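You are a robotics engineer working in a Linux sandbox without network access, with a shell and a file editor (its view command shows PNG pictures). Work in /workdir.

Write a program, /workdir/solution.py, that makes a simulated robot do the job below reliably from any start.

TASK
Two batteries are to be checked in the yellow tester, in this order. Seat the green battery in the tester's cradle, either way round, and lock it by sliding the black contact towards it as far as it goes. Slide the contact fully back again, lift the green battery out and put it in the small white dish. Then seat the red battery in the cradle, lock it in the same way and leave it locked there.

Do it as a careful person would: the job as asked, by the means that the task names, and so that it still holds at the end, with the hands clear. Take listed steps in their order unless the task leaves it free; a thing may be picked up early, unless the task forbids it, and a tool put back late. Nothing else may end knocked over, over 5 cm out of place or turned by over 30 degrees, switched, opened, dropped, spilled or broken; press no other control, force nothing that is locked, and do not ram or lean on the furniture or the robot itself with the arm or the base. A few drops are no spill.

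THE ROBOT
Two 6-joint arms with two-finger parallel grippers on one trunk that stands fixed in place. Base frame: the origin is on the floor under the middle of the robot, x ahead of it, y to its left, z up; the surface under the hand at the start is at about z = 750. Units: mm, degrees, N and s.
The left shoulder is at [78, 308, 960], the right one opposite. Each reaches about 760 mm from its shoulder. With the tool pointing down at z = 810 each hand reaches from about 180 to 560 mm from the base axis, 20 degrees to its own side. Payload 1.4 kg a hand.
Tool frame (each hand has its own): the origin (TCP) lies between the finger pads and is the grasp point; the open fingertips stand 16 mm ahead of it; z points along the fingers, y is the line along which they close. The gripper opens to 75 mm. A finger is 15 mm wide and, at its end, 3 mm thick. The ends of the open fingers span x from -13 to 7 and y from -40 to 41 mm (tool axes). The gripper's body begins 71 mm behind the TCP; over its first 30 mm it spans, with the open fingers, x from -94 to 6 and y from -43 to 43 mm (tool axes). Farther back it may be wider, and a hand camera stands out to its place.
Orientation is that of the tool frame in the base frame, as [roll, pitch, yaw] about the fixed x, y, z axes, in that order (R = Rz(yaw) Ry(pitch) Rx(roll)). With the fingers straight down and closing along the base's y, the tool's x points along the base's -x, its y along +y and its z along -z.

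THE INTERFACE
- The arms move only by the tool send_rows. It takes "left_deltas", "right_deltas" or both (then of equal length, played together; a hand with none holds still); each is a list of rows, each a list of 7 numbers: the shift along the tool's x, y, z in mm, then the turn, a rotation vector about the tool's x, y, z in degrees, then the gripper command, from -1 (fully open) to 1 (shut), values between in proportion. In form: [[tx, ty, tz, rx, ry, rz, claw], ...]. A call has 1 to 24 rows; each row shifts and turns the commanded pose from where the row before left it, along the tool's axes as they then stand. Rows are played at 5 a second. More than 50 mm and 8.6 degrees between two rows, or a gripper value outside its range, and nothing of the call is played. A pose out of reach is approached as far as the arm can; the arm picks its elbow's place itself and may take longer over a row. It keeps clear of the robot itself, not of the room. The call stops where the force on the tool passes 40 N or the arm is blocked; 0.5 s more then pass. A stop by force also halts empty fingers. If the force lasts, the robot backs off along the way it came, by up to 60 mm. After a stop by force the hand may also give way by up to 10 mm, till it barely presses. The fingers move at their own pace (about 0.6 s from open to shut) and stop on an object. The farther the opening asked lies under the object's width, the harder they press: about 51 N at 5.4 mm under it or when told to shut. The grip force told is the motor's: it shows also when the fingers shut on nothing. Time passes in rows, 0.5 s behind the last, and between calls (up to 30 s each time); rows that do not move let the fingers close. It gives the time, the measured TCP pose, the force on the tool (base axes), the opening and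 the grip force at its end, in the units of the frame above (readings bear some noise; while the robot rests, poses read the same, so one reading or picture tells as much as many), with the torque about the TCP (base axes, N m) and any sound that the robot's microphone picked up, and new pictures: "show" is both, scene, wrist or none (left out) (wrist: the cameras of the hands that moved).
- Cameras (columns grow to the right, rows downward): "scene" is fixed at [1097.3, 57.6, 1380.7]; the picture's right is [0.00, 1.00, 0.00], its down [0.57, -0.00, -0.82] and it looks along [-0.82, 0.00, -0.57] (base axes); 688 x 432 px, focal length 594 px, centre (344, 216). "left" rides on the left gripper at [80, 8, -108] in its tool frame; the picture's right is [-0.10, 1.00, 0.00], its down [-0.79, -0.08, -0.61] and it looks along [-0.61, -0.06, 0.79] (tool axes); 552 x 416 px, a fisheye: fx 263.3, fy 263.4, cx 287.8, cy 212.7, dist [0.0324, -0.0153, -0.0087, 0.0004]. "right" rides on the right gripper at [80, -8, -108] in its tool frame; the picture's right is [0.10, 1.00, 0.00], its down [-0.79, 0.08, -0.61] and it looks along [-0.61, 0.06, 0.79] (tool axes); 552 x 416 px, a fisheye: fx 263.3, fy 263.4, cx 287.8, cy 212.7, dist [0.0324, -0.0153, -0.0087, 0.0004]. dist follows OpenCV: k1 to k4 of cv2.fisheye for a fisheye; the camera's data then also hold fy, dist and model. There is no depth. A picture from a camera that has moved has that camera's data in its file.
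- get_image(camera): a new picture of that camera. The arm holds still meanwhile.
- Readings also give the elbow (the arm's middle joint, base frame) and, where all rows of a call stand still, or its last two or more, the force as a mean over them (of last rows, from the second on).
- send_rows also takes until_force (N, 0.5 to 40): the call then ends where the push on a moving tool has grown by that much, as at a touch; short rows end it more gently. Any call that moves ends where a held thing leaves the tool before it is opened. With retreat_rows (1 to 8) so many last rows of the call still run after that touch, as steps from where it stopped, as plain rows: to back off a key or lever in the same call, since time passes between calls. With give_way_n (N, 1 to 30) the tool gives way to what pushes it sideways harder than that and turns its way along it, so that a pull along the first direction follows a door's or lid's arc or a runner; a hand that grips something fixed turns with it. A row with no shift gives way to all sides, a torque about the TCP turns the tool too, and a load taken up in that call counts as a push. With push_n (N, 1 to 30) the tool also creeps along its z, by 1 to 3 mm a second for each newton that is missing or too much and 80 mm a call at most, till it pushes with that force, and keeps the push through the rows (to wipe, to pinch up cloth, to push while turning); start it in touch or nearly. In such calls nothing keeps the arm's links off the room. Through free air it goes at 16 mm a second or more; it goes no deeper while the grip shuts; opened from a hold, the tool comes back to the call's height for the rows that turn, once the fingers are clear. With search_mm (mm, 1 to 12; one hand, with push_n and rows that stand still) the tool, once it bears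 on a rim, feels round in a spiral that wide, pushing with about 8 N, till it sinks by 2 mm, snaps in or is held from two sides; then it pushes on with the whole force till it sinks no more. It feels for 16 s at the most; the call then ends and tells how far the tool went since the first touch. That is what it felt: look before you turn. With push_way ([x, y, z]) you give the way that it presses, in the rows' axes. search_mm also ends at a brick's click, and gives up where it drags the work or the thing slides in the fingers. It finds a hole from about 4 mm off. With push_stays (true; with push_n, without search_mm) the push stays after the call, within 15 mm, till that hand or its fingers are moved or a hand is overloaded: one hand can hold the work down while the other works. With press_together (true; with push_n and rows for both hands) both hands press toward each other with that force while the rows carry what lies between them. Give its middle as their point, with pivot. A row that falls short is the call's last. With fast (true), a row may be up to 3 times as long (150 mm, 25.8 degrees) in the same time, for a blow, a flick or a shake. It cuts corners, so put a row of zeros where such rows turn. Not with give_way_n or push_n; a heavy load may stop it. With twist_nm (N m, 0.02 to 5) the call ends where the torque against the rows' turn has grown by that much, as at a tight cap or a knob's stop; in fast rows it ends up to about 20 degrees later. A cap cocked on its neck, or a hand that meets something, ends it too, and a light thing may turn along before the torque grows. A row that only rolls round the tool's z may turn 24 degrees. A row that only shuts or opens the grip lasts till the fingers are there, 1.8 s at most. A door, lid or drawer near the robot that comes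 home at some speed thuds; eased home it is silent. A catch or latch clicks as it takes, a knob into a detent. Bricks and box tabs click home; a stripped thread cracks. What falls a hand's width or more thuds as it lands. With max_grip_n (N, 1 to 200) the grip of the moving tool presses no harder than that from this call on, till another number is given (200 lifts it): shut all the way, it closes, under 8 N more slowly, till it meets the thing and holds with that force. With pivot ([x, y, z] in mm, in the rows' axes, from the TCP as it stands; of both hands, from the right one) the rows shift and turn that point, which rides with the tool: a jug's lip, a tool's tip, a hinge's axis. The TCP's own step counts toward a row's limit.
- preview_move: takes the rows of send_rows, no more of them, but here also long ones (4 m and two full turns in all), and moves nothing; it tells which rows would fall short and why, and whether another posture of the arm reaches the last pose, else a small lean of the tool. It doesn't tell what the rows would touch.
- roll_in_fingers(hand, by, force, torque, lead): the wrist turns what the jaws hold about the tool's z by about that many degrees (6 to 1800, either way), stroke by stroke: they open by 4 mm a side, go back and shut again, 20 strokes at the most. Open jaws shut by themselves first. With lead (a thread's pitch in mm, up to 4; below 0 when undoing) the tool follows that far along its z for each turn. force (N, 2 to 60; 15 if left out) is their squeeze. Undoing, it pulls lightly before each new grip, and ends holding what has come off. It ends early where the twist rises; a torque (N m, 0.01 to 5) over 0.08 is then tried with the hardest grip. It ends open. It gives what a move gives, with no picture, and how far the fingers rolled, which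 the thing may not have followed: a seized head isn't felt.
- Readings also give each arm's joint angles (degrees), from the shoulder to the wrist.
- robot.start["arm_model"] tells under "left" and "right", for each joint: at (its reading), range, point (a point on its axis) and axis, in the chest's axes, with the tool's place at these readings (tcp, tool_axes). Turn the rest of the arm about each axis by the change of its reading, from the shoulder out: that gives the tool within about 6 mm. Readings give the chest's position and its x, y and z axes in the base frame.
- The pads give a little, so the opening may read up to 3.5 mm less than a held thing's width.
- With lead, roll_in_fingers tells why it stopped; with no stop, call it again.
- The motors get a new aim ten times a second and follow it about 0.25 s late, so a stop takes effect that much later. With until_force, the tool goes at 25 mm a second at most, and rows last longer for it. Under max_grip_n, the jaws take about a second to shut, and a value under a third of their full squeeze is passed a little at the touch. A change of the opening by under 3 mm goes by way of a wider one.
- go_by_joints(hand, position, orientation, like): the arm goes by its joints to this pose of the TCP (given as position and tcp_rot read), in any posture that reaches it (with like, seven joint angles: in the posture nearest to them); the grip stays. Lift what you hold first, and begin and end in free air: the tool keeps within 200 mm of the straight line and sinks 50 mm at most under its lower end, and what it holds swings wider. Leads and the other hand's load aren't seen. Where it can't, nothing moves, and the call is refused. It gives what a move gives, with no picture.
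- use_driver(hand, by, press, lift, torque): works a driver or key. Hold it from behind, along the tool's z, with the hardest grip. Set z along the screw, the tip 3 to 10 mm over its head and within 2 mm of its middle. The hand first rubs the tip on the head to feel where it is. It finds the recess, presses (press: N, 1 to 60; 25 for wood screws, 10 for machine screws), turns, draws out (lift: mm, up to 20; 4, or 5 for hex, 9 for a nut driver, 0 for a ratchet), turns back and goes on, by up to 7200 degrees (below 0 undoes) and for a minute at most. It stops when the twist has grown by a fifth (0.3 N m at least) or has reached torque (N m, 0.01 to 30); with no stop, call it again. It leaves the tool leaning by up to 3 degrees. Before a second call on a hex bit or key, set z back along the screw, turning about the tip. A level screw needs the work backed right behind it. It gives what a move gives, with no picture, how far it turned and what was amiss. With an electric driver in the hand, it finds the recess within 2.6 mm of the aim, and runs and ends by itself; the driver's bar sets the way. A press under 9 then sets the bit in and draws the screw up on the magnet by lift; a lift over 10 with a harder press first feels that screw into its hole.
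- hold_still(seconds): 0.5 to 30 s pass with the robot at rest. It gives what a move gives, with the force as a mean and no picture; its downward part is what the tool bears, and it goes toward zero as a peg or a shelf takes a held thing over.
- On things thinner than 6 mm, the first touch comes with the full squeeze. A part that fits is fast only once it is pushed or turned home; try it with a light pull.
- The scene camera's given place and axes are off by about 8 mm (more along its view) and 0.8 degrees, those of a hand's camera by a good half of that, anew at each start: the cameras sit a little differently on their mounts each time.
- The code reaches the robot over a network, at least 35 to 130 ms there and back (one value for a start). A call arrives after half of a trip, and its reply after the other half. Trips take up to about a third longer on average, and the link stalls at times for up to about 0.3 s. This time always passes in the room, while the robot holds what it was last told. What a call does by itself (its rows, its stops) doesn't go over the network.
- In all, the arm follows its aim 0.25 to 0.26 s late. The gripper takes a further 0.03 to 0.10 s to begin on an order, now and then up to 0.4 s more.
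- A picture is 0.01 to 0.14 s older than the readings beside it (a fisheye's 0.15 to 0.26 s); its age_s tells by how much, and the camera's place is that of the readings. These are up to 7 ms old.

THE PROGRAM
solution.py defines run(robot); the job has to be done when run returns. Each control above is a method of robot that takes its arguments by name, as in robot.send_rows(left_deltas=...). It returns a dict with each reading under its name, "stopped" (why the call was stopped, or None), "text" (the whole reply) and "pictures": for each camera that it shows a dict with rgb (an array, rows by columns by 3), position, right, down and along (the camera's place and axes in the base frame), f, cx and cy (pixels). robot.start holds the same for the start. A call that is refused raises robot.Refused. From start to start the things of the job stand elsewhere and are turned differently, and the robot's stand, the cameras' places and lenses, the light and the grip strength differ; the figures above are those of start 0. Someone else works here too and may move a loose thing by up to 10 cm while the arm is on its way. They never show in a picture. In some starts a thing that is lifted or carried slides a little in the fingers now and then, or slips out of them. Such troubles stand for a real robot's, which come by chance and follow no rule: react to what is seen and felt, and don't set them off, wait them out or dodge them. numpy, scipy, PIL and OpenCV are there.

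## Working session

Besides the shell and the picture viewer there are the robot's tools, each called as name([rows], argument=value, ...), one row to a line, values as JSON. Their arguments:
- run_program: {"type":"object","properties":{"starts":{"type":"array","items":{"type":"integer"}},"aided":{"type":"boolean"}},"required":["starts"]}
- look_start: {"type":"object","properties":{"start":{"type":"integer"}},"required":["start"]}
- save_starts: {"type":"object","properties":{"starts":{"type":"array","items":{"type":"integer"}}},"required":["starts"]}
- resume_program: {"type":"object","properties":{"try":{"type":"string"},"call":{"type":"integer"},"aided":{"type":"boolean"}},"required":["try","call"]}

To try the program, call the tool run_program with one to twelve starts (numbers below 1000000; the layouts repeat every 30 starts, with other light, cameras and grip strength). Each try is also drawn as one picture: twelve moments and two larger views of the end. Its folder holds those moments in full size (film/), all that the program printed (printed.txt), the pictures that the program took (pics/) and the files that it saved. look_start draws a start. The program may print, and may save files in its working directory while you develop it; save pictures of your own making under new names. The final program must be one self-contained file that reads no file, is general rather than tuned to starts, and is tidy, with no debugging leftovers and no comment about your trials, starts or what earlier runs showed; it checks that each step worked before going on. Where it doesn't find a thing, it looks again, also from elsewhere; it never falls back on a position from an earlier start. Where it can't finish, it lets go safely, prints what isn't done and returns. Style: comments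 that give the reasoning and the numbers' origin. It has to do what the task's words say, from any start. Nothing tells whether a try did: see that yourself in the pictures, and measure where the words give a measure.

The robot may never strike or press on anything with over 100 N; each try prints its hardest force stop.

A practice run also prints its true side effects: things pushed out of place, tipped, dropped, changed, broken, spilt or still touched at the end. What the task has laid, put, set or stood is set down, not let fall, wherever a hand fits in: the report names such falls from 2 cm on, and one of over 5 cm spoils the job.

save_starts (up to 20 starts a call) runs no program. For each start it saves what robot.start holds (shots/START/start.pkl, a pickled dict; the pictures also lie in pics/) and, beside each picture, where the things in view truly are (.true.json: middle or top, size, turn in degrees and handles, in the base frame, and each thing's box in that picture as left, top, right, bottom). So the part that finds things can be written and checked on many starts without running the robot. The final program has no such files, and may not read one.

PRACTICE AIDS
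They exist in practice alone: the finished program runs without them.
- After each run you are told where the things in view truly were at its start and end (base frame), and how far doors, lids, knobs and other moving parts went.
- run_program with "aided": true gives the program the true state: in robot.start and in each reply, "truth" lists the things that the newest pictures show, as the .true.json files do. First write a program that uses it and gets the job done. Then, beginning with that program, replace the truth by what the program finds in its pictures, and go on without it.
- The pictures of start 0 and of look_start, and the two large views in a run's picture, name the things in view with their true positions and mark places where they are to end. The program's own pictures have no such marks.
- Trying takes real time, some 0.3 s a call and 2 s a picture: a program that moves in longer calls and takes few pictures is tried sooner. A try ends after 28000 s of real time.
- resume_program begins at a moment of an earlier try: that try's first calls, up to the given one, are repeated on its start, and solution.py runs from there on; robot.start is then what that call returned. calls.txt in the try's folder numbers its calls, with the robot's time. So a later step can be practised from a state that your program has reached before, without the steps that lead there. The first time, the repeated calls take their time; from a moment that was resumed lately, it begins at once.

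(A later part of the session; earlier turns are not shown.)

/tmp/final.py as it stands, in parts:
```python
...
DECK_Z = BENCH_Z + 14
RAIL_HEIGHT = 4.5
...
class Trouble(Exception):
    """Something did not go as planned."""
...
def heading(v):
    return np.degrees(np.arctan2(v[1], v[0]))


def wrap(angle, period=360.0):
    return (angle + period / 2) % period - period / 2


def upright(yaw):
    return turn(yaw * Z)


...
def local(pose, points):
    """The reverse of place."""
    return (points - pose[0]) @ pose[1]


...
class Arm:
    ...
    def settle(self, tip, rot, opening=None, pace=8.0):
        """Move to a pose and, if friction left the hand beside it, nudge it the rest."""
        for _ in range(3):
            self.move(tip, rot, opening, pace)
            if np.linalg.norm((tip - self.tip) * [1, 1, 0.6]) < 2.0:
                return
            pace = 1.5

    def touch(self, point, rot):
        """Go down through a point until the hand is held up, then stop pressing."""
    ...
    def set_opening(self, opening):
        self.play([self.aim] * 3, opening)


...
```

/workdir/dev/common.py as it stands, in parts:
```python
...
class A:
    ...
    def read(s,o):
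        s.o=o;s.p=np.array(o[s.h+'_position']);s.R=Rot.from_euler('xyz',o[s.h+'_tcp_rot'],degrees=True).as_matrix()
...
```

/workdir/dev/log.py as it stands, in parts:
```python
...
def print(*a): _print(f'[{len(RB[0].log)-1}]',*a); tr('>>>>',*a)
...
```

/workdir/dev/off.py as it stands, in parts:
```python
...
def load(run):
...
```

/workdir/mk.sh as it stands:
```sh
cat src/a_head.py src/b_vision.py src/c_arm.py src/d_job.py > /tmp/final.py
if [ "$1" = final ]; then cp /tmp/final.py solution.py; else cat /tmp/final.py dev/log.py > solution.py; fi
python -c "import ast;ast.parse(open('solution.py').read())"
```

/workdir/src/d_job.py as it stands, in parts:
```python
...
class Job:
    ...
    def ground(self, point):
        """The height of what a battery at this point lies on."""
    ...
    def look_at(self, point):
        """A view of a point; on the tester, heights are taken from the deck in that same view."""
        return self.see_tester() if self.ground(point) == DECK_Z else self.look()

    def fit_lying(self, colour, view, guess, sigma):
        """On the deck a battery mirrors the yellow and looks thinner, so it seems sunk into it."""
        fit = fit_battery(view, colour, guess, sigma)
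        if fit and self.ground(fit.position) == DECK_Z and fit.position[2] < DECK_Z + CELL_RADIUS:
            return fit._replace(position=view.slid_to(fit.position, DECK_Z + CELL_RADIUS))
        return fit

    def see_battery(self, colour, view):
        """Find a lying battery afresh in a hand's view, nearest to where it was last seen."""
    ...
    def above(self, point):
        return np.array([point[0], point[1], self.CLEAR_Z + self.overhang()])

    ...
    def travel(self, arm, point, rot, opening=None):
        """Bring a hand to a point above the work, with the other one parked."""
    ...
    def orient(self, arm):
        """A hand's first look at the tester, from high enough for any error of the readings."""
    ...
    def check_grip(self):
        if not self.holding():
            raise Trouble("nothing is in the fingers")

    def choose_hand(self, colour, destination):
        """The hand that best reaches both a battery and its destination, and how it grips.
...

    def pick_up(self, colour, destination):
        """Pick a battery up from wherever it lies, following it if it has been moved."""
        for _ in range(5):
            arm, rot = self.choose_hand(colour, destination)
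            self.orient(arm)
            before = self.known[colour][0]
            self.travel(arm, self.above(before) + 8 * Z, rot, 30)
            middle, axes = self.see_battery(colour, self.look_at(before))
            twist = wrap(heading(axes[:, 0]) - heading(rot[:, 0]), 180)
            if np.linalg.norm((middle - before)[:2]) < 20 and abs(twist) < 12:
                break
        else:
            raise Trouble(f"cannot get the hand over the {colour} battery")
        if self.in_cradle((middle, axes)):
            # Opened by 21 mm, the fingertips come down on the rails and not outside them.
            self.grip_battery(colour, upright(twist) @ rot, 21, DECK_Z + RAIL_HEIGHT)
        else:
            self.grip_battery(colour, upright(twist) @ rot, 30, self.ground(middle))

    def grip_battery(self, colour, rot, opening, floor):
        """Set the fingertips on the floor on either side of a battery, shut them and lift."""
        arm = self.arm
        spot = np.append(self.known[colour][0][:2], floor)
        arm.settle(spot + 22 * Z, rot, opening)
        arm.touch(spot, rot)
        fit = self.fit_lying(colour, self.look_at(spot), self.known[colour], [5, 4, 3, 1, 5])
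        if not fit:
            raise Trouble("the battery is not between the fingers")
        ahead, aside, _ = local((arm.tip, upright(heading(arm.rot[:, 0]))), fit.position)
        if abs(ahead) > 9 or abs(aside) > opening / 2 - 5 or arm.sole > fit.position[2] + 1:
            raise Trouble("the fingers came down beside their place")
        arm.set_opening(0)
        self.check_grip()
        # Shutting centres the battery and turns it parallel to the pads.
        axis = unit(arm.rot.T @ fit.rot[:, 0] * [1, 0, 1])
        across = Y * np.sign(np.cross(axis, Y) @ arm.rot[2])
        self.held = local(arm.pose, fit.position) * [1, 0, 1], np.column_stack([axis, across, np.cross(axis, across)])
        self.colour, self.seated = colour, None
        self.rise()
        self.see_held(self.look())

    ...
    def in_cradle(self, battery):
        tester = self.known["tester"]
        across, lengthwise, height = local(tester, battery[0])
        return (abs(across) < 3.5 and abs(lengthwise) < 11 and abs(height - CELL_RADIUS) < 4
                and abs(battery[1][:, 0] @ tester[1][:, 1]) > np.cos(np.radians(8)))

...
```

run_program(starts=[3,7,8,9,10,11,13,14], aided=true)

```text
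start 3: the program ran to its end; ended at 192 s after 143 calls; force stops 0; side effects: none; picture: runs/009_start3/film.png
truly, at the start (base frame, mm): aa battery middle [512.0, 101.0, 757.0], turned 38.0 degrees; tester cradle top [421.0, 3.0, 764.0], turned -90.0 degrees; contact slider middle [421.0, -36.0, 775.0], slid to 0.0 (shut 0.0, open 16.0); white weighing dish middle [510.0, -121.0, 757.0], turned 9.0 degrees; aa battery middle [371.0, -267.0, 757.0], turned -111.0 degrees; cell tester middle [435.0, 0.0, 765.0], turned -90.0 degrees; front belt selector middle [596.0, 328.0, 802.0], turned to 0.0 degrees (shut -45.0, open 45.0); rear belt selector middle [596.0, 262.0, 802.0], turned to 0.0 degrees (shut -45.0, open 45.0); speed table note middle [619.0, 429.0, 751.0], its own corners [[567.0, 479.0, 750.0], [567.0, 379.0, 750.0], [672.0, 379.0, 750.0], [672.0, 479.0, 750.0]], 100% lying open; green-spot cap middle [611.0, -39.0, 821.0], turned -40.0 degrees; green-topped cylinder middle [611.0, -39.0, 789.0], turned -40.0 degrees; power switch middle [659.0, 340.0, 796.0], turned to 11.0 degrees (shut -11.0, open 11.0); blue-spot cap middle [611.0, 33.0, 821.0], turned -90.0 degrees; pass bin middle [645.0, -155.0, 775.0], turned -90.0 degrees; blue-topped cylinder middle [611.0, 33.0, 789.0], turned -90.0 degrees; front drive wheel middle [691.0, 534.0, 801.0], turned to 0.0 degrees (shut 0.0, open 360.0)
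truly, at the end (base frame, mm): aa battery middle [515.0, -120.0, 761.0], turned -126.0 degrees; tester cradle top [422.0, 3.0, 764.0], turned -91.0 degrees; contact slider middle [422.0, -19.0, 775.0], slid to 16.0 (shut 0.0, open 16.0); white weighing dish middle [510.0, -121.0, 757.0], turned 9.0 degrees; aa battery middle [423.0, 11.0, 771.0], turned -91.0 degrees; front belt selector middle [596.0, 328.0, 802.0], turned to 0.0 degrees (shut -45.0, open 45.0); rear belt selector middle [596.0, 262.0, 802.0], turned to 0.0 degrees (shut -45.0, open 45.0); speed table note middle [619.0, 429.0, 751.0], its own corners [[567.0, 479.0, 750.0], [567.0, 379.0, 750.0], [672.0, 379.0, 750.0], [672.0, 479.0, 750.0]], 100% lying open; power switch middle [659.0, 340.0, 796.0], turned to 11.0 degrees (shut -11.0, open 11.0); speed dial middle [596.0, 196.0, 802.0], turned to 90.0 degrees (shut 0.0, open 180.0); reject bin middle [645.0, -285.0, 775.0], turned -90.0 degrees; front drive wheel middle [691.0, 534.0, 801.0], turned to 0.0 degrees (shut 0.0, open 360.0); mode dial middle [596.0, 131.0, 802.0], turned to 0.0 degrees (shut 0.0, open 60.0); jog button middle [659.0, 215.0, 794.0], slid to -0.0 (shut 0.0, open 3.0); reset button middle [659.0, 180.0, 794.0], slid to -0.0 (shut 0.0, open 3.0)
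truly, parts that move: contact slider slides from 0 (shut) to 16 (open) mm: 0 at the start, 0 to 16.1 on the way, 16 at the end; front belt selector turns from -45 (shut) to 45 (open) degrees: 0 at the start, 0 to 0 on the way, 0 at the end; rear belt selector turns from -45 (shut) to 45 (open) degrees: 0 at the start, 0 to 0 on the way, 0 at the end; power switch turns from -11 (shut) to 11 (open) degrees: 11 at the start, 11 to 11 on the way, 11 at the end; front drive wheel turns from 0 (shut) to 360 (open) degrees: 0 at the start, 0 to 0 on the way, 0 at the end; emergency stop button slides from 0 (shut) to 6 (open) mm: 0 at the start, 0 to 0 on the way, 0 at the end; mode dial turns from 0 (shut) to 60 (open) degrees: 0 at the start, 0 to 0 on the way, 0 at the end; speed dial turns from 0 (shut) to 180 (open) degrees: 90 at the start, 90 to 90 on the way, 90 at the end
[143] Done.

start 7: the program ran to its end; ended at 182 s after 138 calls; force stops 0; side effects: none; picture: runs/009_start7/film.png
truly, at the start (base frame, mm): aa battery middle [470.0, 60.0, 757.0], turned -118.0 degrees; tester cradle top [371.0, 3.0, 764.0], turned -90.0 degrees; contact slider middle [371.0, -36.0, 775.0], slid to 0.0 (shut 0.0, open 16.0); white weighing dish middle [417.0, -160.0, 757.0], turned 2.0 degrees; aa battery middle [348.0, -200.0, 757.0], turned 110.0 degrees; cell tester middle [385.0, 0.0, 765.0], turned -90.0 degrees; front belt selector middle [546.0, 328.0, 802.0], turned to 0.0 degrees (shut -45.0, open 45.0); reject bin middle [595.0, -285.0, 775.0], turned -90.0 degrees; green-spot cap middle [561.0, -39.0, 821.0], turned -40.0 degrees; pass bin middle [595.0, -155.0, 775.0], turned -90.0 degrees; green-topped cylinder middle [561.0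, -39.0, 789.0], turned -40.0 degrees; rear belt selector middle [546.0, 262.0, 802.0], turned to 0.0 degrees (shut -45.0, open 45.0); speed table note middle [569.0, 429.0, 751.0], its own corners [[517.0, 479.0, 750.0], [517.0, 379.0, 750.0], [622.0, 379.0, 750.0], [622.0, 479.0, 750.0]], 100% lying open; blue-spot cap middle [561.0, 33.0, 821.0], turned -90.0 degrees; power switch middle [609.0, 340.0, 796.0], turned to 11.0 degrees (shut -11.0, open 11.0); orange-spot cap middle [629.0, -39.0, 821.0], turned 60.0 degrees
truly, at the end (base frame, mm): aa battery middle [419.0, -162.0, 761.0], turned 49.0 degrees; tester cradle top [372.0, 3.0, 764.0], turned -91.0 degrees; contact slider middle [372.0, -19.0, 775.0], slid to 16.0 (shut 0.0, open 16.0); white weighing dish middle [417.0, -160.0, 757.0], turned 2.0 degrees; aa battery middle [373.0, 11.0, 771.0], turned -91.0 degrees; front belt selector middle [546.0, 328.0, 802.0], turned to 0.0 degrees (shut -45.0, open 45.0); rear belt selector middle [546.0, 262.0, 802.0], turned to 0.0 degrees (shut -45.0, open 45.0); speed table note middle [569.0, 429.0, 751.0], its own corners [[517.0, 479.0, 750.0], [517.0, 379.0, 750.0], [622.0, 379.0, 750.0], [622.0, 479.0, 750.0]], 100% lying open; power switch middle [609.0, 340.0, 796.0], turned to 11.0 degrees (shut -11.0, open 11.0); speed dial middle [546.0, 196.0, 802.0], turned to 90.0 degrees (shut 0.0, open 180.0); reject bin middle [595.0, -285.0, 775.0], turned -90.0 degrees; front drive wheel middle [641.0, 534.0, 801.0], turned to 0.0 degrees (shut 0.0, open 360.0); jog button middle [609.0, 215.0, 794.0], slid to -0.0 (shut 0.0, open 3.0); mode dial middle [546.0, 131.0, 802.0], turned to 0.0 degrees (shut 0.0, open 60.0); reset button middle [609.0, 180.0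, 794.0], slid to -0.0 (shut 0.0, open 3.0); pass bin middle [595.0, -155.0, 775.0], turned -90.0 degrees
truly, parts that move: contact slider slides from 0 (shut) to 16 (open) mm: 0 at the start, 0 to 16.1 on the way, 16 at the end; front belt selector turns from -45 (shut) to 45 (open) degrees: 0 at the start, 0 to 0 on the way, 0 at the end; rear belt selector turns from -45 (shut) to 45 (open) degrees: 0 at the start, 0 to 0 on the way, 0 at the end; power switch turns from -11 (shut) to 11 (open) degrees: 11 at the start, 11 to 11 on the way, 11 at the end; speed dial turns from 0 (shut) to 180 (open) degrees: 90 at the start, 90 to 90 on the way, 90 at the end; front drive wheel turns from 0 (shut) to 360 (open) degrees: 0 at the start, 0 to 0 on the way, 0 at the end; jog button slides from 0 (shut) to 3 (open) mm: -0 at the start, -0 to -0 on the way, -0 at the end; mode dial turns from 0 (shut) to 60 (open) degrees: 0 at the start, 0 to 0 on the way, 0 at the end
[138] Done.

start 8: the program ran to its end; ended at 182 s after 133 calls; force stops 0; side effects: none; picture: runs/009_start8/film.png
truly, at the start (base frame, mm): aa battery middle [465.0, 216.0, 757.0], turned -176.0 degrees; tester cradle top [421.0, 3.0, 764.0], turned -90.0 degrees; contact slider middle [421.0, -36.0, 775.0], slid to 0.0 (shut 0.0, open 16.0); white weighing dish middle [448.0, -115.0, 757.0], turned -98.0 degrees; aa battery middle [322.0, -154.0, 757.0], turned -35.0 degrees; cell tester middle [435.0, 0.0, 765.0], turned -90.0 degrees; speed dial middle [596.0, 196.0, 802.0], turned to 90.0 degrees (shut 0.0, open 180.0); mode dial middle [596.0, 131.0, 802.0], turned to 0.0 degrees (shut 0.0, open 60.0); rear belt selector middle [596.0, 262.0, 802.0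], turned to 0.0 degrees (shut -45.0, open 45.0); blue-spot cap middle [611.0, 33.0, 821.0], turned -90.0 degrees; front belt selector middle [596.0, 328.0, 802.0], turned to 0.0 degrees (shut -45.0, open 45.0); emergency stop button middle [658.0, 129.0, 819.0], slid to 0.0 (shut 0.0, open 6.0); blue-topped cylinder middle [611.0, 33.0, 789.0], turned -90.0 degrees; reset button middle [659.0, 180.0, 794.0], slid to -0.0 (shut 0.0, open 3.0); jog button middle [659.0, 215.0, 794.0], slid to -0.0 (shut 0.0, open 3.0); pass bin middle [645.0, -155.0, 775.0], turned -90.0 degrees
truly, at the end (base frame, mm): aa battery middle [448.0, -115.0, 761.0], turned 81.0 degrees; tester cradle top [422.0, 3.0, 764.0], turned -91.0 degrees; contact slider middle [421.0, -20.0, 775.0], slid to 16.0 (shut 0.0, open 16.0); white weighing dish middle [448.0, -115.0, 757.0], turned -98.0 degrees; aa battery middle [422.0, 11.0, 771.0], turned 89.0 degrees; front belt selector middle [596.0, 328.0, 802.0], turned to 0.0 degrees (shut -45.0, open 45.0); rear belt selector middle [596.0, 262.0, 802.0], turned to 0.0 degrees (shut -45.0, open 45.0); speed table note middle [619.0, 429.0, 751.0], its own corners [[567.0, 479.0, 750.0], [567.0, 379.0, 750.0], [672.0, 379.0, 750.0], [672.0, 479.0, 750.0]], 100% lying open; power switch middle [659.0, 340.0, 796.0], turned to 11.0 degrees (shut -11.0, open 11.0); speed dial middle [596.0, 196.0, 802.0], turned to 90.0 degrees (shut 0.0, open 180.0); reject bin middle [645.0, -285.0, 775.0], turned -90.0 degrees; front drive wheel middle [691.0, 534.0, 801.0], turned to 0.0 degrees (shut 0.0, open 360.0); sensor lead middle [684.0, 522.0, 759.0]; mode dial middle [596.0, 131.0, 802.0], turned to 0.0 degrees (shut 0.0, open 60.0); jog button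 middle [659.0, 215.0, 794.0], slid to -0.0 (shut 0.0, open 3.0); reset button middle [659.0, 180.0, 794.0], slid to -0.0 (shut 0.0, open 3.0)
truly, parts that move: contact slider slides from 0 (shut) to 16 (open) mm: 0 at the start, 0 to 16.1 on the way, 16 at the end; speed dial turns from 0 (shut) to 180 (open) degrees: 90 at the start, 90 to 90 on the way, 90 at the end; mode dial turns from 0 (shut) to 60 (open) degrees: 0 at the start, 0 to 0 on the way, 0 at the end; rear belt selector turns from -45 (shut) to 45 (open) degrees: 0 at the start, 0 to 0 on the way, 0 at the end; front belt selector turns from -45 (shut) to 45 (open) degrees: 0 at the start, 0 to 0 on the way, 0 at the end; emergency stop button slides from 0 (shut) to 6 (open) mm: 0 at the start, 0 to 0 on the way, 0 at the end; reset button slides from 0 (shut) to 3 (open) mm: -0 at the start, -0 to -0 on the way, -0 at the end; jog button slides from 0 (shut) to 3 (open) mm: -0 at the start, -0 to -0 on the way, -0 at the end
[133] Done.

start 9: the program ran to its end; ended at 189 s after 141 calls; force stops 0; side effects: none; picture: runs/009_start9/film.png
truly, at the start (base frame, mm): aa battery middle [319.0, 44.0, 757.0], turned -148.0 degrees; tester cradle top [371.0, -47.0, 764.0], turned -90.0 degrees; contact slider middle [371.0, -86.0, 775.0], slid to 0.0 (shut 0.0, open 16.0); white weighing dish middle [402.0, -246.0, 757.0], turned -96.0 degrees; aa battery middle [292.0, -165.0, 757.0], turned -25.0 degrees; cell tester middle [385.0, -50.0, 765.0], turned -90.0 degrees; mode dial middle [546.0, 81.0, 802.0], turned to 0.0 degrees (shut 0.0, open 60.0); blue-spot cap middle [561.0, -17.0, 821.0], turned -90.0 degrees; speed dial middle [546.0, 146.0, 802.0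], turned to 90.0 degrees (shut 0.0, open 180.0); green-spot cap middle [561.0, -89.0, 821.0], turned -40.0 degrees; blue-topped cylinder middle [561.0, -17.0, 789.0], turned -90.0 degrees; green-topped cylinder middle [561.0, -89.0, 789.0], turned -40.0 degrees; rear belt selector middle [546.0, 212.0, 802.0], turned to 0.0 degrees (shut -45.0, open 45.0); emergency stop button middle [608.0, 79.0, 819.0], slid to 0.0 (shut 0.0, open 6.0); pass bin middle [595.0, -205.0, 775.0], turned -90.0 degrees; reject bin middle [595.0, -335.0, 775.0], turned -90.0 degrees
truly, at the end (base frame, mm): aa battery middle [402.0, -246.0, 761.0], turned 86.0 degrees; tester cradle top [372.0, -47.0, 764.0], turned -91.0 degrees; contact slider middle [372.0, -69.0, 775.0], slid to 16.0 (shut 0.0, open 16.0); white weighing dish middle [402.0, -246.0, 757.0], turned -96.0 degrees; aa battery middle [372.0, -39.0, 771.0], turned 89.0 degrees; front belt selector middle [546.0, 278.0, 802.0], turned to 0.0 degrees (shut -45.0, open 45.0); speed table note middle [569.0, 379.0, 751.0], its own corners [[517.0, 429.0, 750.0], [517.0, 329.0, 750.0], [622.0, 329.0, 750.0], [622.0, 429.0, 750.0]], 100% lying open; reject bin middle [595.0, -335.0, 775.0], turned -90.0 degrees; rear belt selector middle [546.0, 212.0, 802.0], turned to 0.0 degrees (shut -45.0, open 45.0); power switch middle [609.0, 290.0, 796.0], turned to 11.0 degrees (shut -11.0, open 11.0); front drive wheel middle [641.0, 484.0, 801.0], turned to 0.0 degrees (shut 0.0, open 360.0); speed dial middle [546.0, 146.0, 802.0], turned to 90.0 degrees (shut 0.0, open 180.0); pass bin middle [595.0, -205.0, 775.0], turned -90.0 degrees; cell tester middle [386.0, -50.0, 765.0], turned -91.0 degrees; jog button middle [609.0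, 165.0, 794.0], slid to -0.0 (shut 0.0, open 3.0); green-spot cap middle [561.0, -89.0, 821.0], turned -40.0 degrees
truly, parts that move: contact slider slides from 0 (shut) to 16 (open) mm: 0 at the start, 0 to 16.1 on the way, 16 at the end; mode dial turns from 0 (shut) to 60 (open) degrees: 0 at the start, 0 to 0 on the way, 0 at the end; speed dial turns from 0 (shut) to 180 (open) degrees: 90 at the start, 90 to 90 on the way, 90 at the end; rear belt selector turns from -45 (shut) to 45 (open) degrees: 0 at the start, 0 to 0 on the way, 0 at the end; emergency stop button slides from 0 (shut) to 6 (open) mm: 0 at the start, 0 to 0 on the way, 0 at the end; jog button slides from 0 (shut) to 3 (open) mm: -0 at the start, -0 to -0 on the way, -0 at the end; front belt selector turns from -45 (shut) to 45 (open) degrees: 0 at the start, 0 to 0 on the way, 0 at the end; power switch turns from -11 (shut) to 11 (open) degrees: 11 at the start, 11 to 11 on the way, 11 at the end
[141] Done.

start 10: the program ran to its end; ended at 173 s after 136 calls; force stops 0; side effects: none; picture: runs/009_start10/film.png
truly, at the start (base frame, mm): aa battery middle [450.0, 114.0, 757.0], turned 31.0 degrees; tester cradle top [421.0, 3.0, 764.0], turned -90.0 degrees; contact slider middle [421.0, -36.0, 775.0], slid to 0.0 (shut 0.0, open 16.0); white weighing dish middle [468.0, -201.0, 757.0], turned -25.0 degrees; aa battery middle [341.0, -257.0, 757.0], turned -154.0 degrees; cell tester middle [435.0, 0.0, 765.0], turned -90.0 degrees; front belt selector middle [596.0, 328.0, 802.0], turned to 0.0 degrees (shut -45.0, open 45.0); green-spot cap middle [611.0, -39.0, 821.0], turned -40.0 degrees; rear belt selector middle [596.0, 262.0, 802.0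], turned to 0.0 degrees (shut -45.0, open 45.0); speed table note middle [619.0, 429.0, 751.0], its own corners [[567.0, 479.0, 750.0], [567.0, 379.0, 750.0], [672.0, 379.0, 750.0], [672.0, 479.0, 750.0]], 100% lying open; green-topped cylinder middle [611.0, -39.0, 789.0], turned -40.0 degrees; blue-spot cap middle [611.0, 33.0, 821.0], turned -90.0 degrees; pass bin middle [645.0, -155.0, 775.0], turned -90.0 degrees; power switch middle [659.0, 340.0, 796.0], turned to 11.0 degrees (shut -11.0, open 11.0); blue-topped cylinder middle [611.0, 33.0, 789.0], turned -90.0 degrees; speed dial middle [596.0, 196.0, 802.0], turned to 90.0 degrees (shut 0.0, open 180.0)
truly, at the end (base frame, mm): aa battery middle [467.0, -202.0, 761.0], turned -112.0 degrees; tester cradle top [422.0, 3.0, 764.0], turned -91.0 degrees; contact slider middle [422.0, -19.0, 775.0], slid to 16.0 (shut 0.0, open 16.0); white weighing dish middle [468.0, -201.0, 757.0], turned -25.0 degrees; aa battery middle [422.0, 11.0, 771.0], turned -91.0 degrees; front belt selector middle [596.0, 328.0, 802.0], turned to 0.0 degrees (shut -45.0, open 45.0); rear belt selector middle [596.0, 262.0, 802.0], turned to 0.0 degrees (shut -45.0, open 45.0); speed table note middle [619.0, 429.0, 751.0], its own corners [[567.0, 479.0, 750.0], [567.0, 379.0, 750.0], [672.0, 379.0, 750.0], [672.0, 479.0, 750.0]], 100% lying open; power switch middle [659.0, 340.0, 796.0], turned to 11.0 degrees (shut -11.0, open 11.0); speed dial middle [596.0, 196.0, 802.0], turned to 90.0 degrees (shut 0.0, open 180.0); reject bin middle [645.0, -285.0, 775.0], turned -90.0 degrees; front drive wheel middle [691.0, 534.0, 801.0], turned to 0.0 degrees (shut 0.0, open 360.0); mode dial middle [596.0, 131.0, 802.0], turned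 to 0.0 degrees (shut 0.0, open 60.0); jog button middle [659.0, 215.0, 794.0], slid to -0.0 (shut 0.0, open 3.0)
truly, parts that move: contact slider slides from 0 (shut) to 16 (open) mm: 0 at the start, 0 to 16.1 on the way, 16 at the end; front belt selector turns from -45 (shut) to 45 (open) degrees: 0 at the start, 0 to 0 on the way, 0 at the end; rear belt selector turns from -45 (shut) to 45 (open) degrees: 0 at the start, 0 to 0 on the way, 0 at the end; power switch turns from -11 (shut) to 11 (open) degrees: 11 at the start, 11 to 11 on the way, 11 at the end; speed dial turns from 0 (shut) to 180 (open) degrees: 90 at the start, 90 to 90 on the way, 90 at the end; front drive wheel turns from 0 (shut) to 360 (open) degrees: 0 at the start, 0 to 0 on the way, 0 at the end; mode dial turns from 0 (shut) to 60 (open) degrees: 0 at the start, 0 to 0 on the way, 0 at the end; reset button slides from 0 (shut) to 3 (open) mm: -0 at the start, -0 to -0 on the way, -0 at the end
[136] Done.

start 11: the program ran to its end; ended at 184 s after 146 calls; force stops 0; side effects: none; picture: runs/009_start11/film.png
truly, at the start (base frame, mm): aa battery middle [463.0, 121.0, 757.0], turned 113.0 degrees; tester cradle top [471.0, -47.0, 764.0], turned -90.0 degrees; contact slider middle [471.0, -86.0, 775.0], slid to 0.0 (shut 0.0, open 16.0); white weighing dish middle [531.0, -268.0, 757.0], turned -128.0 degrees; aa battery middle [430.0, -263.0, 757.0], turned -34.0 degrees; cell tester middle [485.0, -50.0, 765.0], turned -90.0 degrees; green-spot cap middle [661.0, -89.0, 821.0], turned -40.0 degrees; green-topped cylinder middle [661.0, -89.0, 789.0], turned -40.0 degrees; blue-spot cap middle [661.0, -17.0, 821.0], turned -90.0 degrees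; pass bin middle [695.0, -205.0, 775.0], turned -90.0 degrees; front belt selector middle [646.0, 278.0, 802.0], turned to 0.0 degrees (shut -45.0, open 45.0); blue-topped cylinder middle [661.0, -17.0, 789.0], turned -90.0 degrees; reject bin middle [695.0, -335.0, 775.0], turned -90.0 degrees; orange-spot cap middle [729.0, -89.0, 821.0], turned 60.0 degrees; speed table note middle [669.0, 379.0, 751.0], its own corners [[617.0, 429.0, 750.0], [617.0, 329.0, 750.0], [722.0, 329.0, 750.0], [722.0, 429.0, 750.0]], 100% lying open; grey test piece tray middle [695.0, -53.0, 759.0], turned -90.0 degrees
truly, at the end (base frame, mm): aa battery middle [532.0, -268.0, 761.0], turned 53.0 degrees; tester cradle top [471.0, -48.0, 764.0], turned -91.0 degrees; contact slider middle [471.0, -70.0, 775.0], slid to 16.0 (shut 0.0, open 16.0); white weighing dish middle [531.0, -268.0, 757.0], turned -128.0 degrees; aa battery middle [470.0, -40.0, 771.0], turned 89.0 degrees; front belt selector middle [646.0, 278.0, 802.0], turned to 0.0 degrees (shut -45.0, open 45.0); speed table note middle [669.0, 379.0, 751.0], its own corners [[617.0, 429.0, 750.0], [617.0, 329.0, 750.0], [722.0, 329.0, 750.0], [722.0, 429.0, 750.0]], 100% lying open; rear belt selector middle [646.0, 212.0, 802.0], turned to 0.0 degrees (shut -45.0, open 45.0); reject bin middle [695.0, -335.0, 775.0], turned -90.0 degrees; cell tester middle [485.0, -51.0, 765.0], turned -91.0 degrees; power switch middle [709.0, 290.0, 796.0], turned to 11.0 degrees (shut -11.0, open 11.0)
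truly, parts that move: contact slider slides from 0 (shut) to 16 (open) mm: 0 at the start, 0 to 16.1 on the way, 16 at the end; front belt selector turns from -45 (shut) to 45 (open) degrees: 0 at the start, 0 to 0 on the way, 0 at the end; rear belt selector turns from -45 (shut) to 45 (open) degrees: 0 at the start, 0 to 0 on the way, 0 at the end; mode dial turns from 0 (shut) to 60 (open) degrees: 0 at the start, 0 to 0 on the way, 0 at the end; speed dial turns from 0 (shut) to 180 (open) degrees: 90 at the start, 90 to 90 on the way, 90 at the end; power switch turns from -11 (shut) to 11 (open) degrees: 11 at the start, 11 to 11 on the way, 11 at the end; reset button slides from 0 (shut) to 3 (open) mm: -0 at the start, -0 to -0 on the way, -0 at the end; jog button slides from 0 (shut) to 3 (open) mm: -0 at the start, -0 to -0 on the way, -0 at the end
[98] seat and lock the red battery: the battery is not between the fingers
[146] Done.

start 13: the program ran to its end; ended at 217 s after 149 calls; force stops 0; side effects: none; picture: runs/009_start13/film.png
truly, at the start (base frame, mm): aa battery middle [504.0, 254.0, 757.0], turned 46.0 degrees; tester cradle top [421.0, 53.0, 764.0], turned -90.0 degrees; contact slider middle [421.0, 14.0, 775.0], slid to 0.0 (shut 0.0, open 16.0); white weighing dish middle [482.0, -165.0, 757.0], turned -149.0 degrees; aa battery middle [393.0, -48.0, 757.0], turned 149.0 degrees; cell tester middle [435.0, 50.0, 765.0], turned -90.0 degrees; green-spot cap middle [611.0, 11.0, 821.0], turned -40.0 degrees; front belt selector middle [596.0, 378.0, 802.0], turned to 0.0 degrees (shut -45.0, open 45.0); green-topped cylinder middle [611.0, 11.0, 789.0], turned -40.0 degrees; blue-spot cap middle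 [611.0, 83.0, 821.0], turned -90.0 degrees; rear belt selector middle [596.0, 312.0, 802.0], turned to 0.0 degrees (shut -45.0, open 45.0)
truly, at the end (base frame, mm): aa battery middle [482.0, -167.0, 761.0], turned -106.0 degrees; tester cradle top [423.0, 52.0, 764.0], turned -90.0 degrees; contact slider middle [423.0, 30.0, 775.0], slid to 16.0 (shut 0.0, open 16.0); white weighing dish middle [482.0, -165.0, 757.0], turned -149.0 degrees; aa battery middle [423.0, 60.0, 771.0], turned -90.0 degrees; front belt selector middle [596.0, 378.0, 802.0], turned to 0.0 degrees (shut -45.0, open 45.0); rear belt selector middle [596.0, 312.0, 802.0], turned to 0.0 degrees (shut -45.0, open 45.0); speed dial middle [596.0, 246.0, 802.0], turned to 90.0 degrees (shut 0.0, open 180.0); speed table note middle [619.0, 479.0, 751.0], its own corners [[567.0, 529.0, 750.0], [566.0, 429.0, 750.0], [671.0, 429.0, 750.0], [672.0, 529.0, 750.0]], 100% lying open; power switch middle [659.0, 390.0, 796.0], turned to 11.0 degrees (shut -11.0, open 11.0); mode dial middle [596.0, 181.0, 802.0], turned to 0.0 degrees (shut 0.0, open 60.0); jog button middle [659.0, 265.0, 794.0], slid to -0.0 (shut 0.0, open 3.0); reject bin middle [645.0, -235.0, 775.0], turned -90.0 degrees; reset button middle [659.0, 230.0, 794.0], slid to -0.0 (shut 0.0, open 3.0); cell tester middle [437.0, 49.0, 765.0], turned -90.0 degrees; front drive wheel middle [691.0, 584.0, 801.0], turned to 0.0 degrees (shut 0.0, open 360.0)
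truly, parts that move: contact slider slides from 0 (shut) to 16 (open) mm: 0 at the start, 0 to 16.1 on the way, 16 at the end; front belt selector turns from -45 (shut) to 45 (open) degrees: 0 at the start, 0 to 0 on the way, 0 at the end; rear belt selector turns from -45 (shut) to 45 (open) degrees: 0 at the start, 0 to 0 on the way, 0 at the end; mode dial turns from 0 (shut) to 60 (open) degrees: 0 at the start, 0 to 0 on the way, 0 at the end; speed dial turns from 0 (shut) to 180 (open) degrees: 90 at the start, 90 to 90 on the way, 90 at the end; emergency stop button slides from 0 (shut) to 6 (open) mm: 0 at the start, 0 to 0 on the way, 0 at the end; reset button slides from 0 (shut) to 3 (open) mm: -0 at the start, -0 to -0 on the way, -0 at the end; jog button slides from 0 (shut) to 3 (open) mm: -0 at the start, -0 to -0 on the way, -0 at the end
[149] Done.

start 14: the program ran to its end; ended at 179 s after 136 calls; force stops 0; side effects: none; picture: runs/009_start14/film.png
truly, at the start (base frame, mm): aa battery middle [434.0, 164.0, 757.0], turned 167.0 degrees; tester cradle top [421.0, 53.0, 764.0], turned -90.0 degrees; contact slider middle [421.0, 14.0, 775.0], slid to 0.0 (shut 0.0, open 16.0); white weighing dish middle [474.0, -103.0, 757.0], turned 179.0 degrees; aa battery middle [398.0, -156.0, 757.0], turned 164.0 degrees; cell tester middle [435.0, 50.0, 765.0], turned -90.0 degrees; blue-spot cap middle [611.0, 83.0, 821.0], turned -90.0 degrees; mode dial middle [596.0, 181.0, 802.0], turned to 0.0 degrees (shut 0.0, open 60.0); green-spot cap middle [611.0, 11.0, 821.0], turned -40.0 degrees; blue-topped cylinder middle [611.0, 83.0, 789.0], turned -90.0 degrees; pass bin middle [645.0, -105.0, 775.0], turned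 -90.0 degrees; reject bin middle [645.0, -235.0, 775.0], turned -90.0 degrees; speed dial middle [596.0, 246.0, 802.0], turned to 90.0 degrees (shut 0.0, open 180.0); green-topped cylinder middle [611.0, 11.0, 789.0], turned -40.0 degrees; emergency stop button middle [658.0, 179.0, 819.0], slid to 0.0 (shut 0.0, open 6.0); rear belt selector middle [596.0, 312.0, 802.0], turned to 0.0 degrees (shut -45.0, open 45.0)
truly, at the end (base frame, mm): aa battery middle [473.0, -102.0, 761.0], turned 89.0 degrees; tester cradle top [422.0, 53.0, 764.0], turned -91.0 degrees; contact slider middle [422.0, 31.0, 775.0], slid to 16.0 (shut 0.0, open 16.0); white weighing dish middle [474.0, -103.0, 757.0], turned 179.0 degrees; aa battery middle [424.0, 61.0, 771.0], turned -90.0 degrees; front belt selector middle [596.0, 378.0, 802.0], turned to 0.0 degrees (shut -45.0, open 45.0); rear belt selector middle [596.0, 312.0, 802.0], turned to 0.0 degrees (shut -45.0, open 45.0); speed dial middle [596.0, 246.0, 802.0], turned to 90.0 degrees (shut 0.0, open 180.0); speed table note middle [619.0, 479.0, 751.0], its own corners [[567.0, 529.0, 750.0], [567.0, 429.0, 750.0], [672.0, 429.0, 750.0], [672.0, 529.0, 750.0]], 100% lying open; power switch middle [659.0, 390.0, 796.0], turned to 11.0 degrees (shut -11.0, open 11.0); mode dial middle [596.0, 181.0, 802.0], turned to 0.0 degrees (shut 0.0, open 60.0); jog button middle [659.0, 265.0, 794.0], slid to -0.0 (shut 0.0, open 3.0); reject bin middle [645.0, -235.0, 775.0], turned -90.0 degrees; reset button middle [659.0, 230.0, 794.0], slid to -0.0 (shut 0.0, open 3.0); cell tester middle [436.0, 50.0, 765.0], turned -91.0 degrees; front drive wheel middle [691.0, 584.0, 801.0], turned to 0.0 degrees (shut 0.0, open 360.0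)
truly, parts that move: contact slider slides from 0 (shut) to 16 (open) mm: 0 at the start, 0 to 16.1 on the way, 16 at the end; mode dial turns from 0 (shut) to 60 (open) degrees: 0 at the start, 0 to 0 on the way, 0 at the end; speed dial turns from 0 (shut) to 180 (open) degrees: 90 at the start, 90 to 90 on the way, 90 at the end; emergency stop button slides from 0 (shut) to 6 (open) mm: 0 at the start, 0 to 0 on the way, 0 at the end; rear belt selector turns from -45 (shut) to 45 (open) degrees: 0 at the start, 0 to 0 on the way, 0 at the end; reset button slides from 0 (shut) to 3 (open) mm: -0 at the start, -0 to -0 on the way, -0 at the end; jog button slides from 0 (shut) to 3 (open) mm: -0 at the start, -0 to -0 on the way, -0 at the end; front belt selector turns from -45 (shut) to 45 (open) degrees: 0 at the start, 0 to 0 on the way, 0 at the end
[136] Done.
```

```bash
cd /workdir && awk '$1>=88 && $1<=108' runs/009_start11/trace.txt | cut -c1-140; cat > dev/tru2.py <<'E'
import sys,pickle,numpy as np
# jumps of batteries/dish/tester in truth while not held
for run in sys.argv[1:]:
    log=pickle.load(open(f'runs/{run}/log.pkl','rb'));seen=[];out=[]
    for k,(n,a,o) in enumerate(log):
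        for t in o.get('truth') or []:
            if t['name'] in('aa battery','white weighing dish') and t['centre'][2]<763:
                p=np.array(t['centre'],float)
                if not any(n==t['name'] and np.abs(p-q).max()<6 for n,q in seen):
                    seen.append((t['name'],p));out.append(f"{k}:{t['name'].split()[-1][0]}{p[:2].astype(int).tolist()}")
    print(run,*out)
E
python dev/tru2.py $(ls runs | grep -E '^00[789]'); for s in 3 7 8 9 10 11 13 14; do echo $s $(grep ' held ' runs/009_start$s/trace.txt | sed 's/.*held \[ *\([-0-9.]*\) *[-0-9.]* *\([-0-9.]*\) *\].*/\1,\2/' | tr '\n' ' '); done
```

```text
 89 fit_dish [ 533.8 -267.7  749.5] yaw 51.1 dip 0.2 sup 0.93 seen 0.8
 89 fit_battery [ 533.7 -268.   759.7] yaw -128.2 dip 0.9 sup 0.94 seen 0.39
 89   held [-4.4 -0.8  0.8] [0.99, 0.01, -0.16]
 89 == release [24]
 91     r to [ 530.2 -270.9  797.6] err [ 1.1 -0.9  1.3] rot [-0.1 -0.1 -0. ] w 24.1 t 115.2 
 92 fit_dish [ 532.2 -269.4  749.6] yaw 51.0 dip 0.4 sup 0.86 seen 0.88
 92 battery_patches [array([ 533.8, -269.1,  771.2])]
 92 fit_battery [ 541.  -259.2  756.3] yaw 52.0 dip 1.0 sup 0.87 seen 1.0
 92 cap_first (array([ 541. , -259.2,  756.3]), 52)
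 92 fit_battery [ 540.8 -259.5  756.6] yaw 52.0 dip 1.4 sup 0.87 seen 1.0
 92 == seat ['red']
 92 == pick_up ['red']
 93     r to [ 424.9 -264.2  805.6] err [ 0.8 -0.4  0.5] rot [0.  0.  0.3] w 30.0 t 121.1 
 93   posture yaw 147 pitch 10 roll 0 q [  4.  26. 108.  35.  95.  37.]
 94 battery_patches [array([ 428.6, -262.8,  771.2])]
 94 fit_battery [ 429.2 -262.1  757.4] yaw 144.8 dip 0.0 sup 0.85 seen 1.0
 94 cap_first (array([ 429.2, -262.1,  757.4]), 145)
 94 == grip_battery ['red', 30, 750.0]
 95     r to [ 429.2 -262.1  772. ] err [ 0.2 -0.7 -1. ] rot [0.2 0.  0.1] w 30.0 t 123.3 
 96     r to [ 429.2 -262.1  742. ] err [ 0.1 -0.2  6.2] rot [ 0.2 -0.   0.1] w 30.0 t 126.1 
 98 fit_battery None
 98 >>>> seat and lock the red battery: the battery is not between the fingers
 98 == recover []
100     r to [ 429.4 -263.5  797.6] err [1.7 1.  0.3] rot [-0.1 -0.3  0.1] w 30.0 t 130.3 
100 == seat ['red']
100 == pick_up ['red']
101     r to [ 429.2 -262.1  805.6] err [ 2.1 -0.7  0.7] rot [ 0.2 -0.4 -0.3] w 30.0 t 131.3 
101   posture yaw 144 pitch 10 roll 0 q [  4.  27. 107.  35.  95.  39.]
102 battery_patches [array([ 420.6, -211.8,  771.2])]
102 fit_battery [ 421.6 -207.4  757. ] yaw 144.1 dip -0.2 sup 0.96 seen 1.0
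102 cap_first (array([ 421.6, -207.4,  757. ]), 144)
103     r to [ 421.6 -207.4  805.6] err [-0.9 -0.9 -0.3] rot [ 0.1 -0.  -0.3] w 30.0 t 133.0 
103   posture yaw 144 pitch 10 roll 0 q [ 13.  27. 107.  37.  97.  49.]
104 battery_patches [array([ 420. , -204.9,  771.2])]
104 fit_battery [ 419.9 -203.9  757.6] yaw 143.9 dip 0.0 sup 0.91 seen 1.0
104 cap_first (array([ 419.9, -203.9,  757.6]), 144)
104 == grip_battery ['red', 30, 750.0]
105     r to [ 419.9 -203.9  772. ] err [-0.6 -0.6 -0.4] rot [0.  0.3 0. ] w 30.0 t 135.2 
106     r to [ 419.9 -203.9  742. ] err [-1.4 -0.6  6.5] rot [-0.1  0.3 -0. ] w 30.0 t 138.0 
108 fit_battery [ 419.6 -202.4  756.2] yaw 143.0 dip 0.0 sup 0.76 seen 1.0
007_start1 0:b[411, 70] 0:d[438, -221] 0:b[311, -90] 78:b[437, -224]
007_start12 0:b[555, 117] 0:d[542, -233] 0:b[453, -150] 79:b[837, -374] 122:b[546, -234] 142:d[548, -231]
007_start17 0:b[520, 4] 0:d[511, -339] 0:b[353, -134] 87:b[509, -342] 109:b[517, -340] 114:b[344, -184] 116:b[346, -193]
007_start22 0:b[417, 242] 0:d[423, -205] 0:b[274, -28] 87:b[423, -207]
007_start25 0:b[533, 93] 0:d[525, -235] 0:b[415, -297] 89:b[525, -239]
007_start4 0:b[524, -7] 0:d[508, -338] 0:b[326, -144] 72:b[787, -474] 78:b[508, -342]
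008_start12 0:b[555, 117] 0:d[542, -233] 0:b[453, -150]
008_start2 0:b[370, 178] 0:d[468, -212] 0:b[352, -188] 147:b[467, -213]
008_start3 0:b[512, 101] 0:d[510, -121] 0:b[371, -267]
008_start5 0:b[480, 168] 0:d[445, -260] 0:b[359, -123] 86:b[442, -261]
008_start6 0:b[497, 221] 0:d[420, -251] 0:b[373, -140]
008_start7 0:b[470, 60] 0:d[417, -160] 0:b[348, -200]
009_start10 0:b[450, 114] 0:d[468, -201] 0:b[341, -257] 86:b[467, -202]
009_start11 0:b[463, 121] 0:d[531, -268] 0:b[430, -263] 87:b[532, -267] 95:b[422, -209]
009_start13 0:b[504, 254] 0:d[482, -165] 0:b[393, -48] 96:b[483, -167]
009_start14 0:b[434, 164] 0:d[474, -103] 0:b[398, -156] 85:b[473, -102]
009_start3 0:b[512, 101] 0:d[510, -121] 0:b[371, -267] 90:b[511, -121]
009_start7 0:b[470, 60] 0:d[417, -160] 0:b[348, -200] 87:b[419, -162]
009_start8 0:b[465, 216] 0:d[448, -115] 0:b[322, -154] 81:b[448, -115]
009_start9 0:b[319, 44] 0:d[402, -246] 0:b[292, -165] 87:b[402, -246]
3 0.5,-5.3 0.7,-5.2 0.7,-5.1 0.,-5.5 -0.6,-6. -0.5,-0.8 -0.5,-0.7 -0.7,-0.6 -0.7,-0.6 -1.1,-7.9 -1.,-8. -0.8,-8.2 -0.6,-8.5 -0.4,-8.7
7 -0.8,-2.5 -1.1,-2.4 -1.2,-2.4 -1.2,-2.4 -1.3,-2.3 -1.5,0.5 -1.6,0.7 -1.7,0.9 -1.9,0.9 2.4,-8.9 2.3,-9.3 2.3,-9.5 2.4,-9.5 2.4,-9.6
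8 -1.3,-7.5 -1.3,-7.4 -1.4,-7.3 -1.4,-7.3 -1.4,-7.3 -1.4,-0.8 -1.3,-0.7 -1.3,-0.6 -1.5,-0.7 -2.5,-5.2 -2.,-5.4 -2.1,-5.3 -2.1,-5.3 -2.2,-5.3
9 1.1,-5.2 1.,-5.1 1.,-5.1 0.9,-5.1 0.9,-5. -2.2,-0.1 -2.4,0. -2.5,0.2 -2.8,0.3 -1.9,-6.6 -1.2,-6.6 -1.3,-6.5 -1.4,-6.5 -1.6,-6.5
10 -1.8,-1.3 -1.9,-1.2 -2.,-1.2 -2.9,-1.6 -4.3,-2.5 0.1,-0.4 0.1,-0.3 0.1,-0.3 0.1,-0.3 -3.2,-7. -3.,-7.4 -2.9,-7.6 -2.7,-7.7 -2.7,-7.7
11 -3.,-3.2 -3.,-3.2 -3.,-3.2 -3.,-3.2 -3.,-3.2 -3.7,-0.1 -4.,0.2 -4.2,0.5 -4.4,0.8 -0.3,-6.7 0.1,-6.7 0.,-6.6 -0.,-6.5 -0.1,-6.5
13 0.4,-5.5 0.1,-5.8 0.2,-5.6 -0.3,-5.8 -0.3,-5.8 -1.3,2. -1.3,2. -1.3,2. -1.4,2. 0.4,-6.5 0.6,-6.8 0.7,-7. 0.9,-7.2 1.2,-7.4
14 1.3,-6.2 1.2,-6.2 1.1,-6.2 1.1,-6.1 1.1,-6.2 -1.,-0.1 -1.2,0.2 -1.3,0.3 -1.7,0.5 -0.7,-6.9 1.,-7.2 1.2,-7.4 1.3,-7.5 1.4,-7.7
```

```bash
cd /workdir && python - <<'E'
p='src/d_job.py';s=open(p).read()
old=s[s.index('    def pick_up(self'):s.index('        arm.set_opening(0)\n        self.check_grip()\n        # Shutting')]
new='''    def pick_up(self, colour, destination):
        """Pick a battery up from wherever it lies, following it if it has been moved."""
        for _ in range(5):
            arm, rot = self.choose_hand(colour, destination)
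            self.orient(arm)
            before = self.known[colour][0]
            self.travel(arm, self.above(before) + 8 * Z, rot, 30)
            middle, axes = self.see_battery(colour, self.look_at(before))
            twist = wrap(heading(axes[:, 0]) - heading(rot[:, 0]), 180)
            if np.linalg.norm((middle - before)[:2]) < 20 and abs(twist) < 12:
                break
        else:
            raise Trouble(f"cannot get the hand over the {colour} battery")
        if self.in_cradle((middle, axes)):
            # Opened by 21 mm, the fingertips come down on the rails and not outside them.
            self.grip_battery(colour, upright(twist) @ rot, 21, DECK_Z + RAIL_HEIGHT)
        else:
            self.grip_battery(colour, upright(twist) @ rot, 30, self.ground(middle))

    def see_between_fingers(self, colour, opening):
        """The pose of the battery that the open fingers are over or around."""
        arm, last = self.arm, self.known[colour]
        fit = self.fit_lying(colour, self.look_at(last[0]), last, [5, 4, 3, 1, 5])
        if fit:
            ahead, aside, _ = local((arm.tip, upright(heading(arm.rot[:, 0]))), fit.position)
            if abs(ahead) < 9 and abs(aside) < opening / 2 - 5:
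                self.known[colour] = fit[:2]
                return fit
        raise Trouble(f"the {colour} battery is not between the fingers")

    def grip_battery(self, colour, rot, opening, floor):
        """Set the fingertips on the floor on either side of a battery, shut them and lift."""
        arm = self.arm
        arm.settle(np.append(self.known[colour][0][:2], floor + 22), rot, opening)
        arm.touch(np.append(self.see_between_fingers(colour, opening).position[:2], floor), rot)
        fit = self.see_between_fingers(colour, opening)
        if arm.sole > fit.position[2] + 1:
            raise Trouble("the fingers are held up above the battery's middle")
'''
s=s.replace(old,new)
open(p,'w').write(s)
E
sh mk.sh
```

```text
(no output)
```

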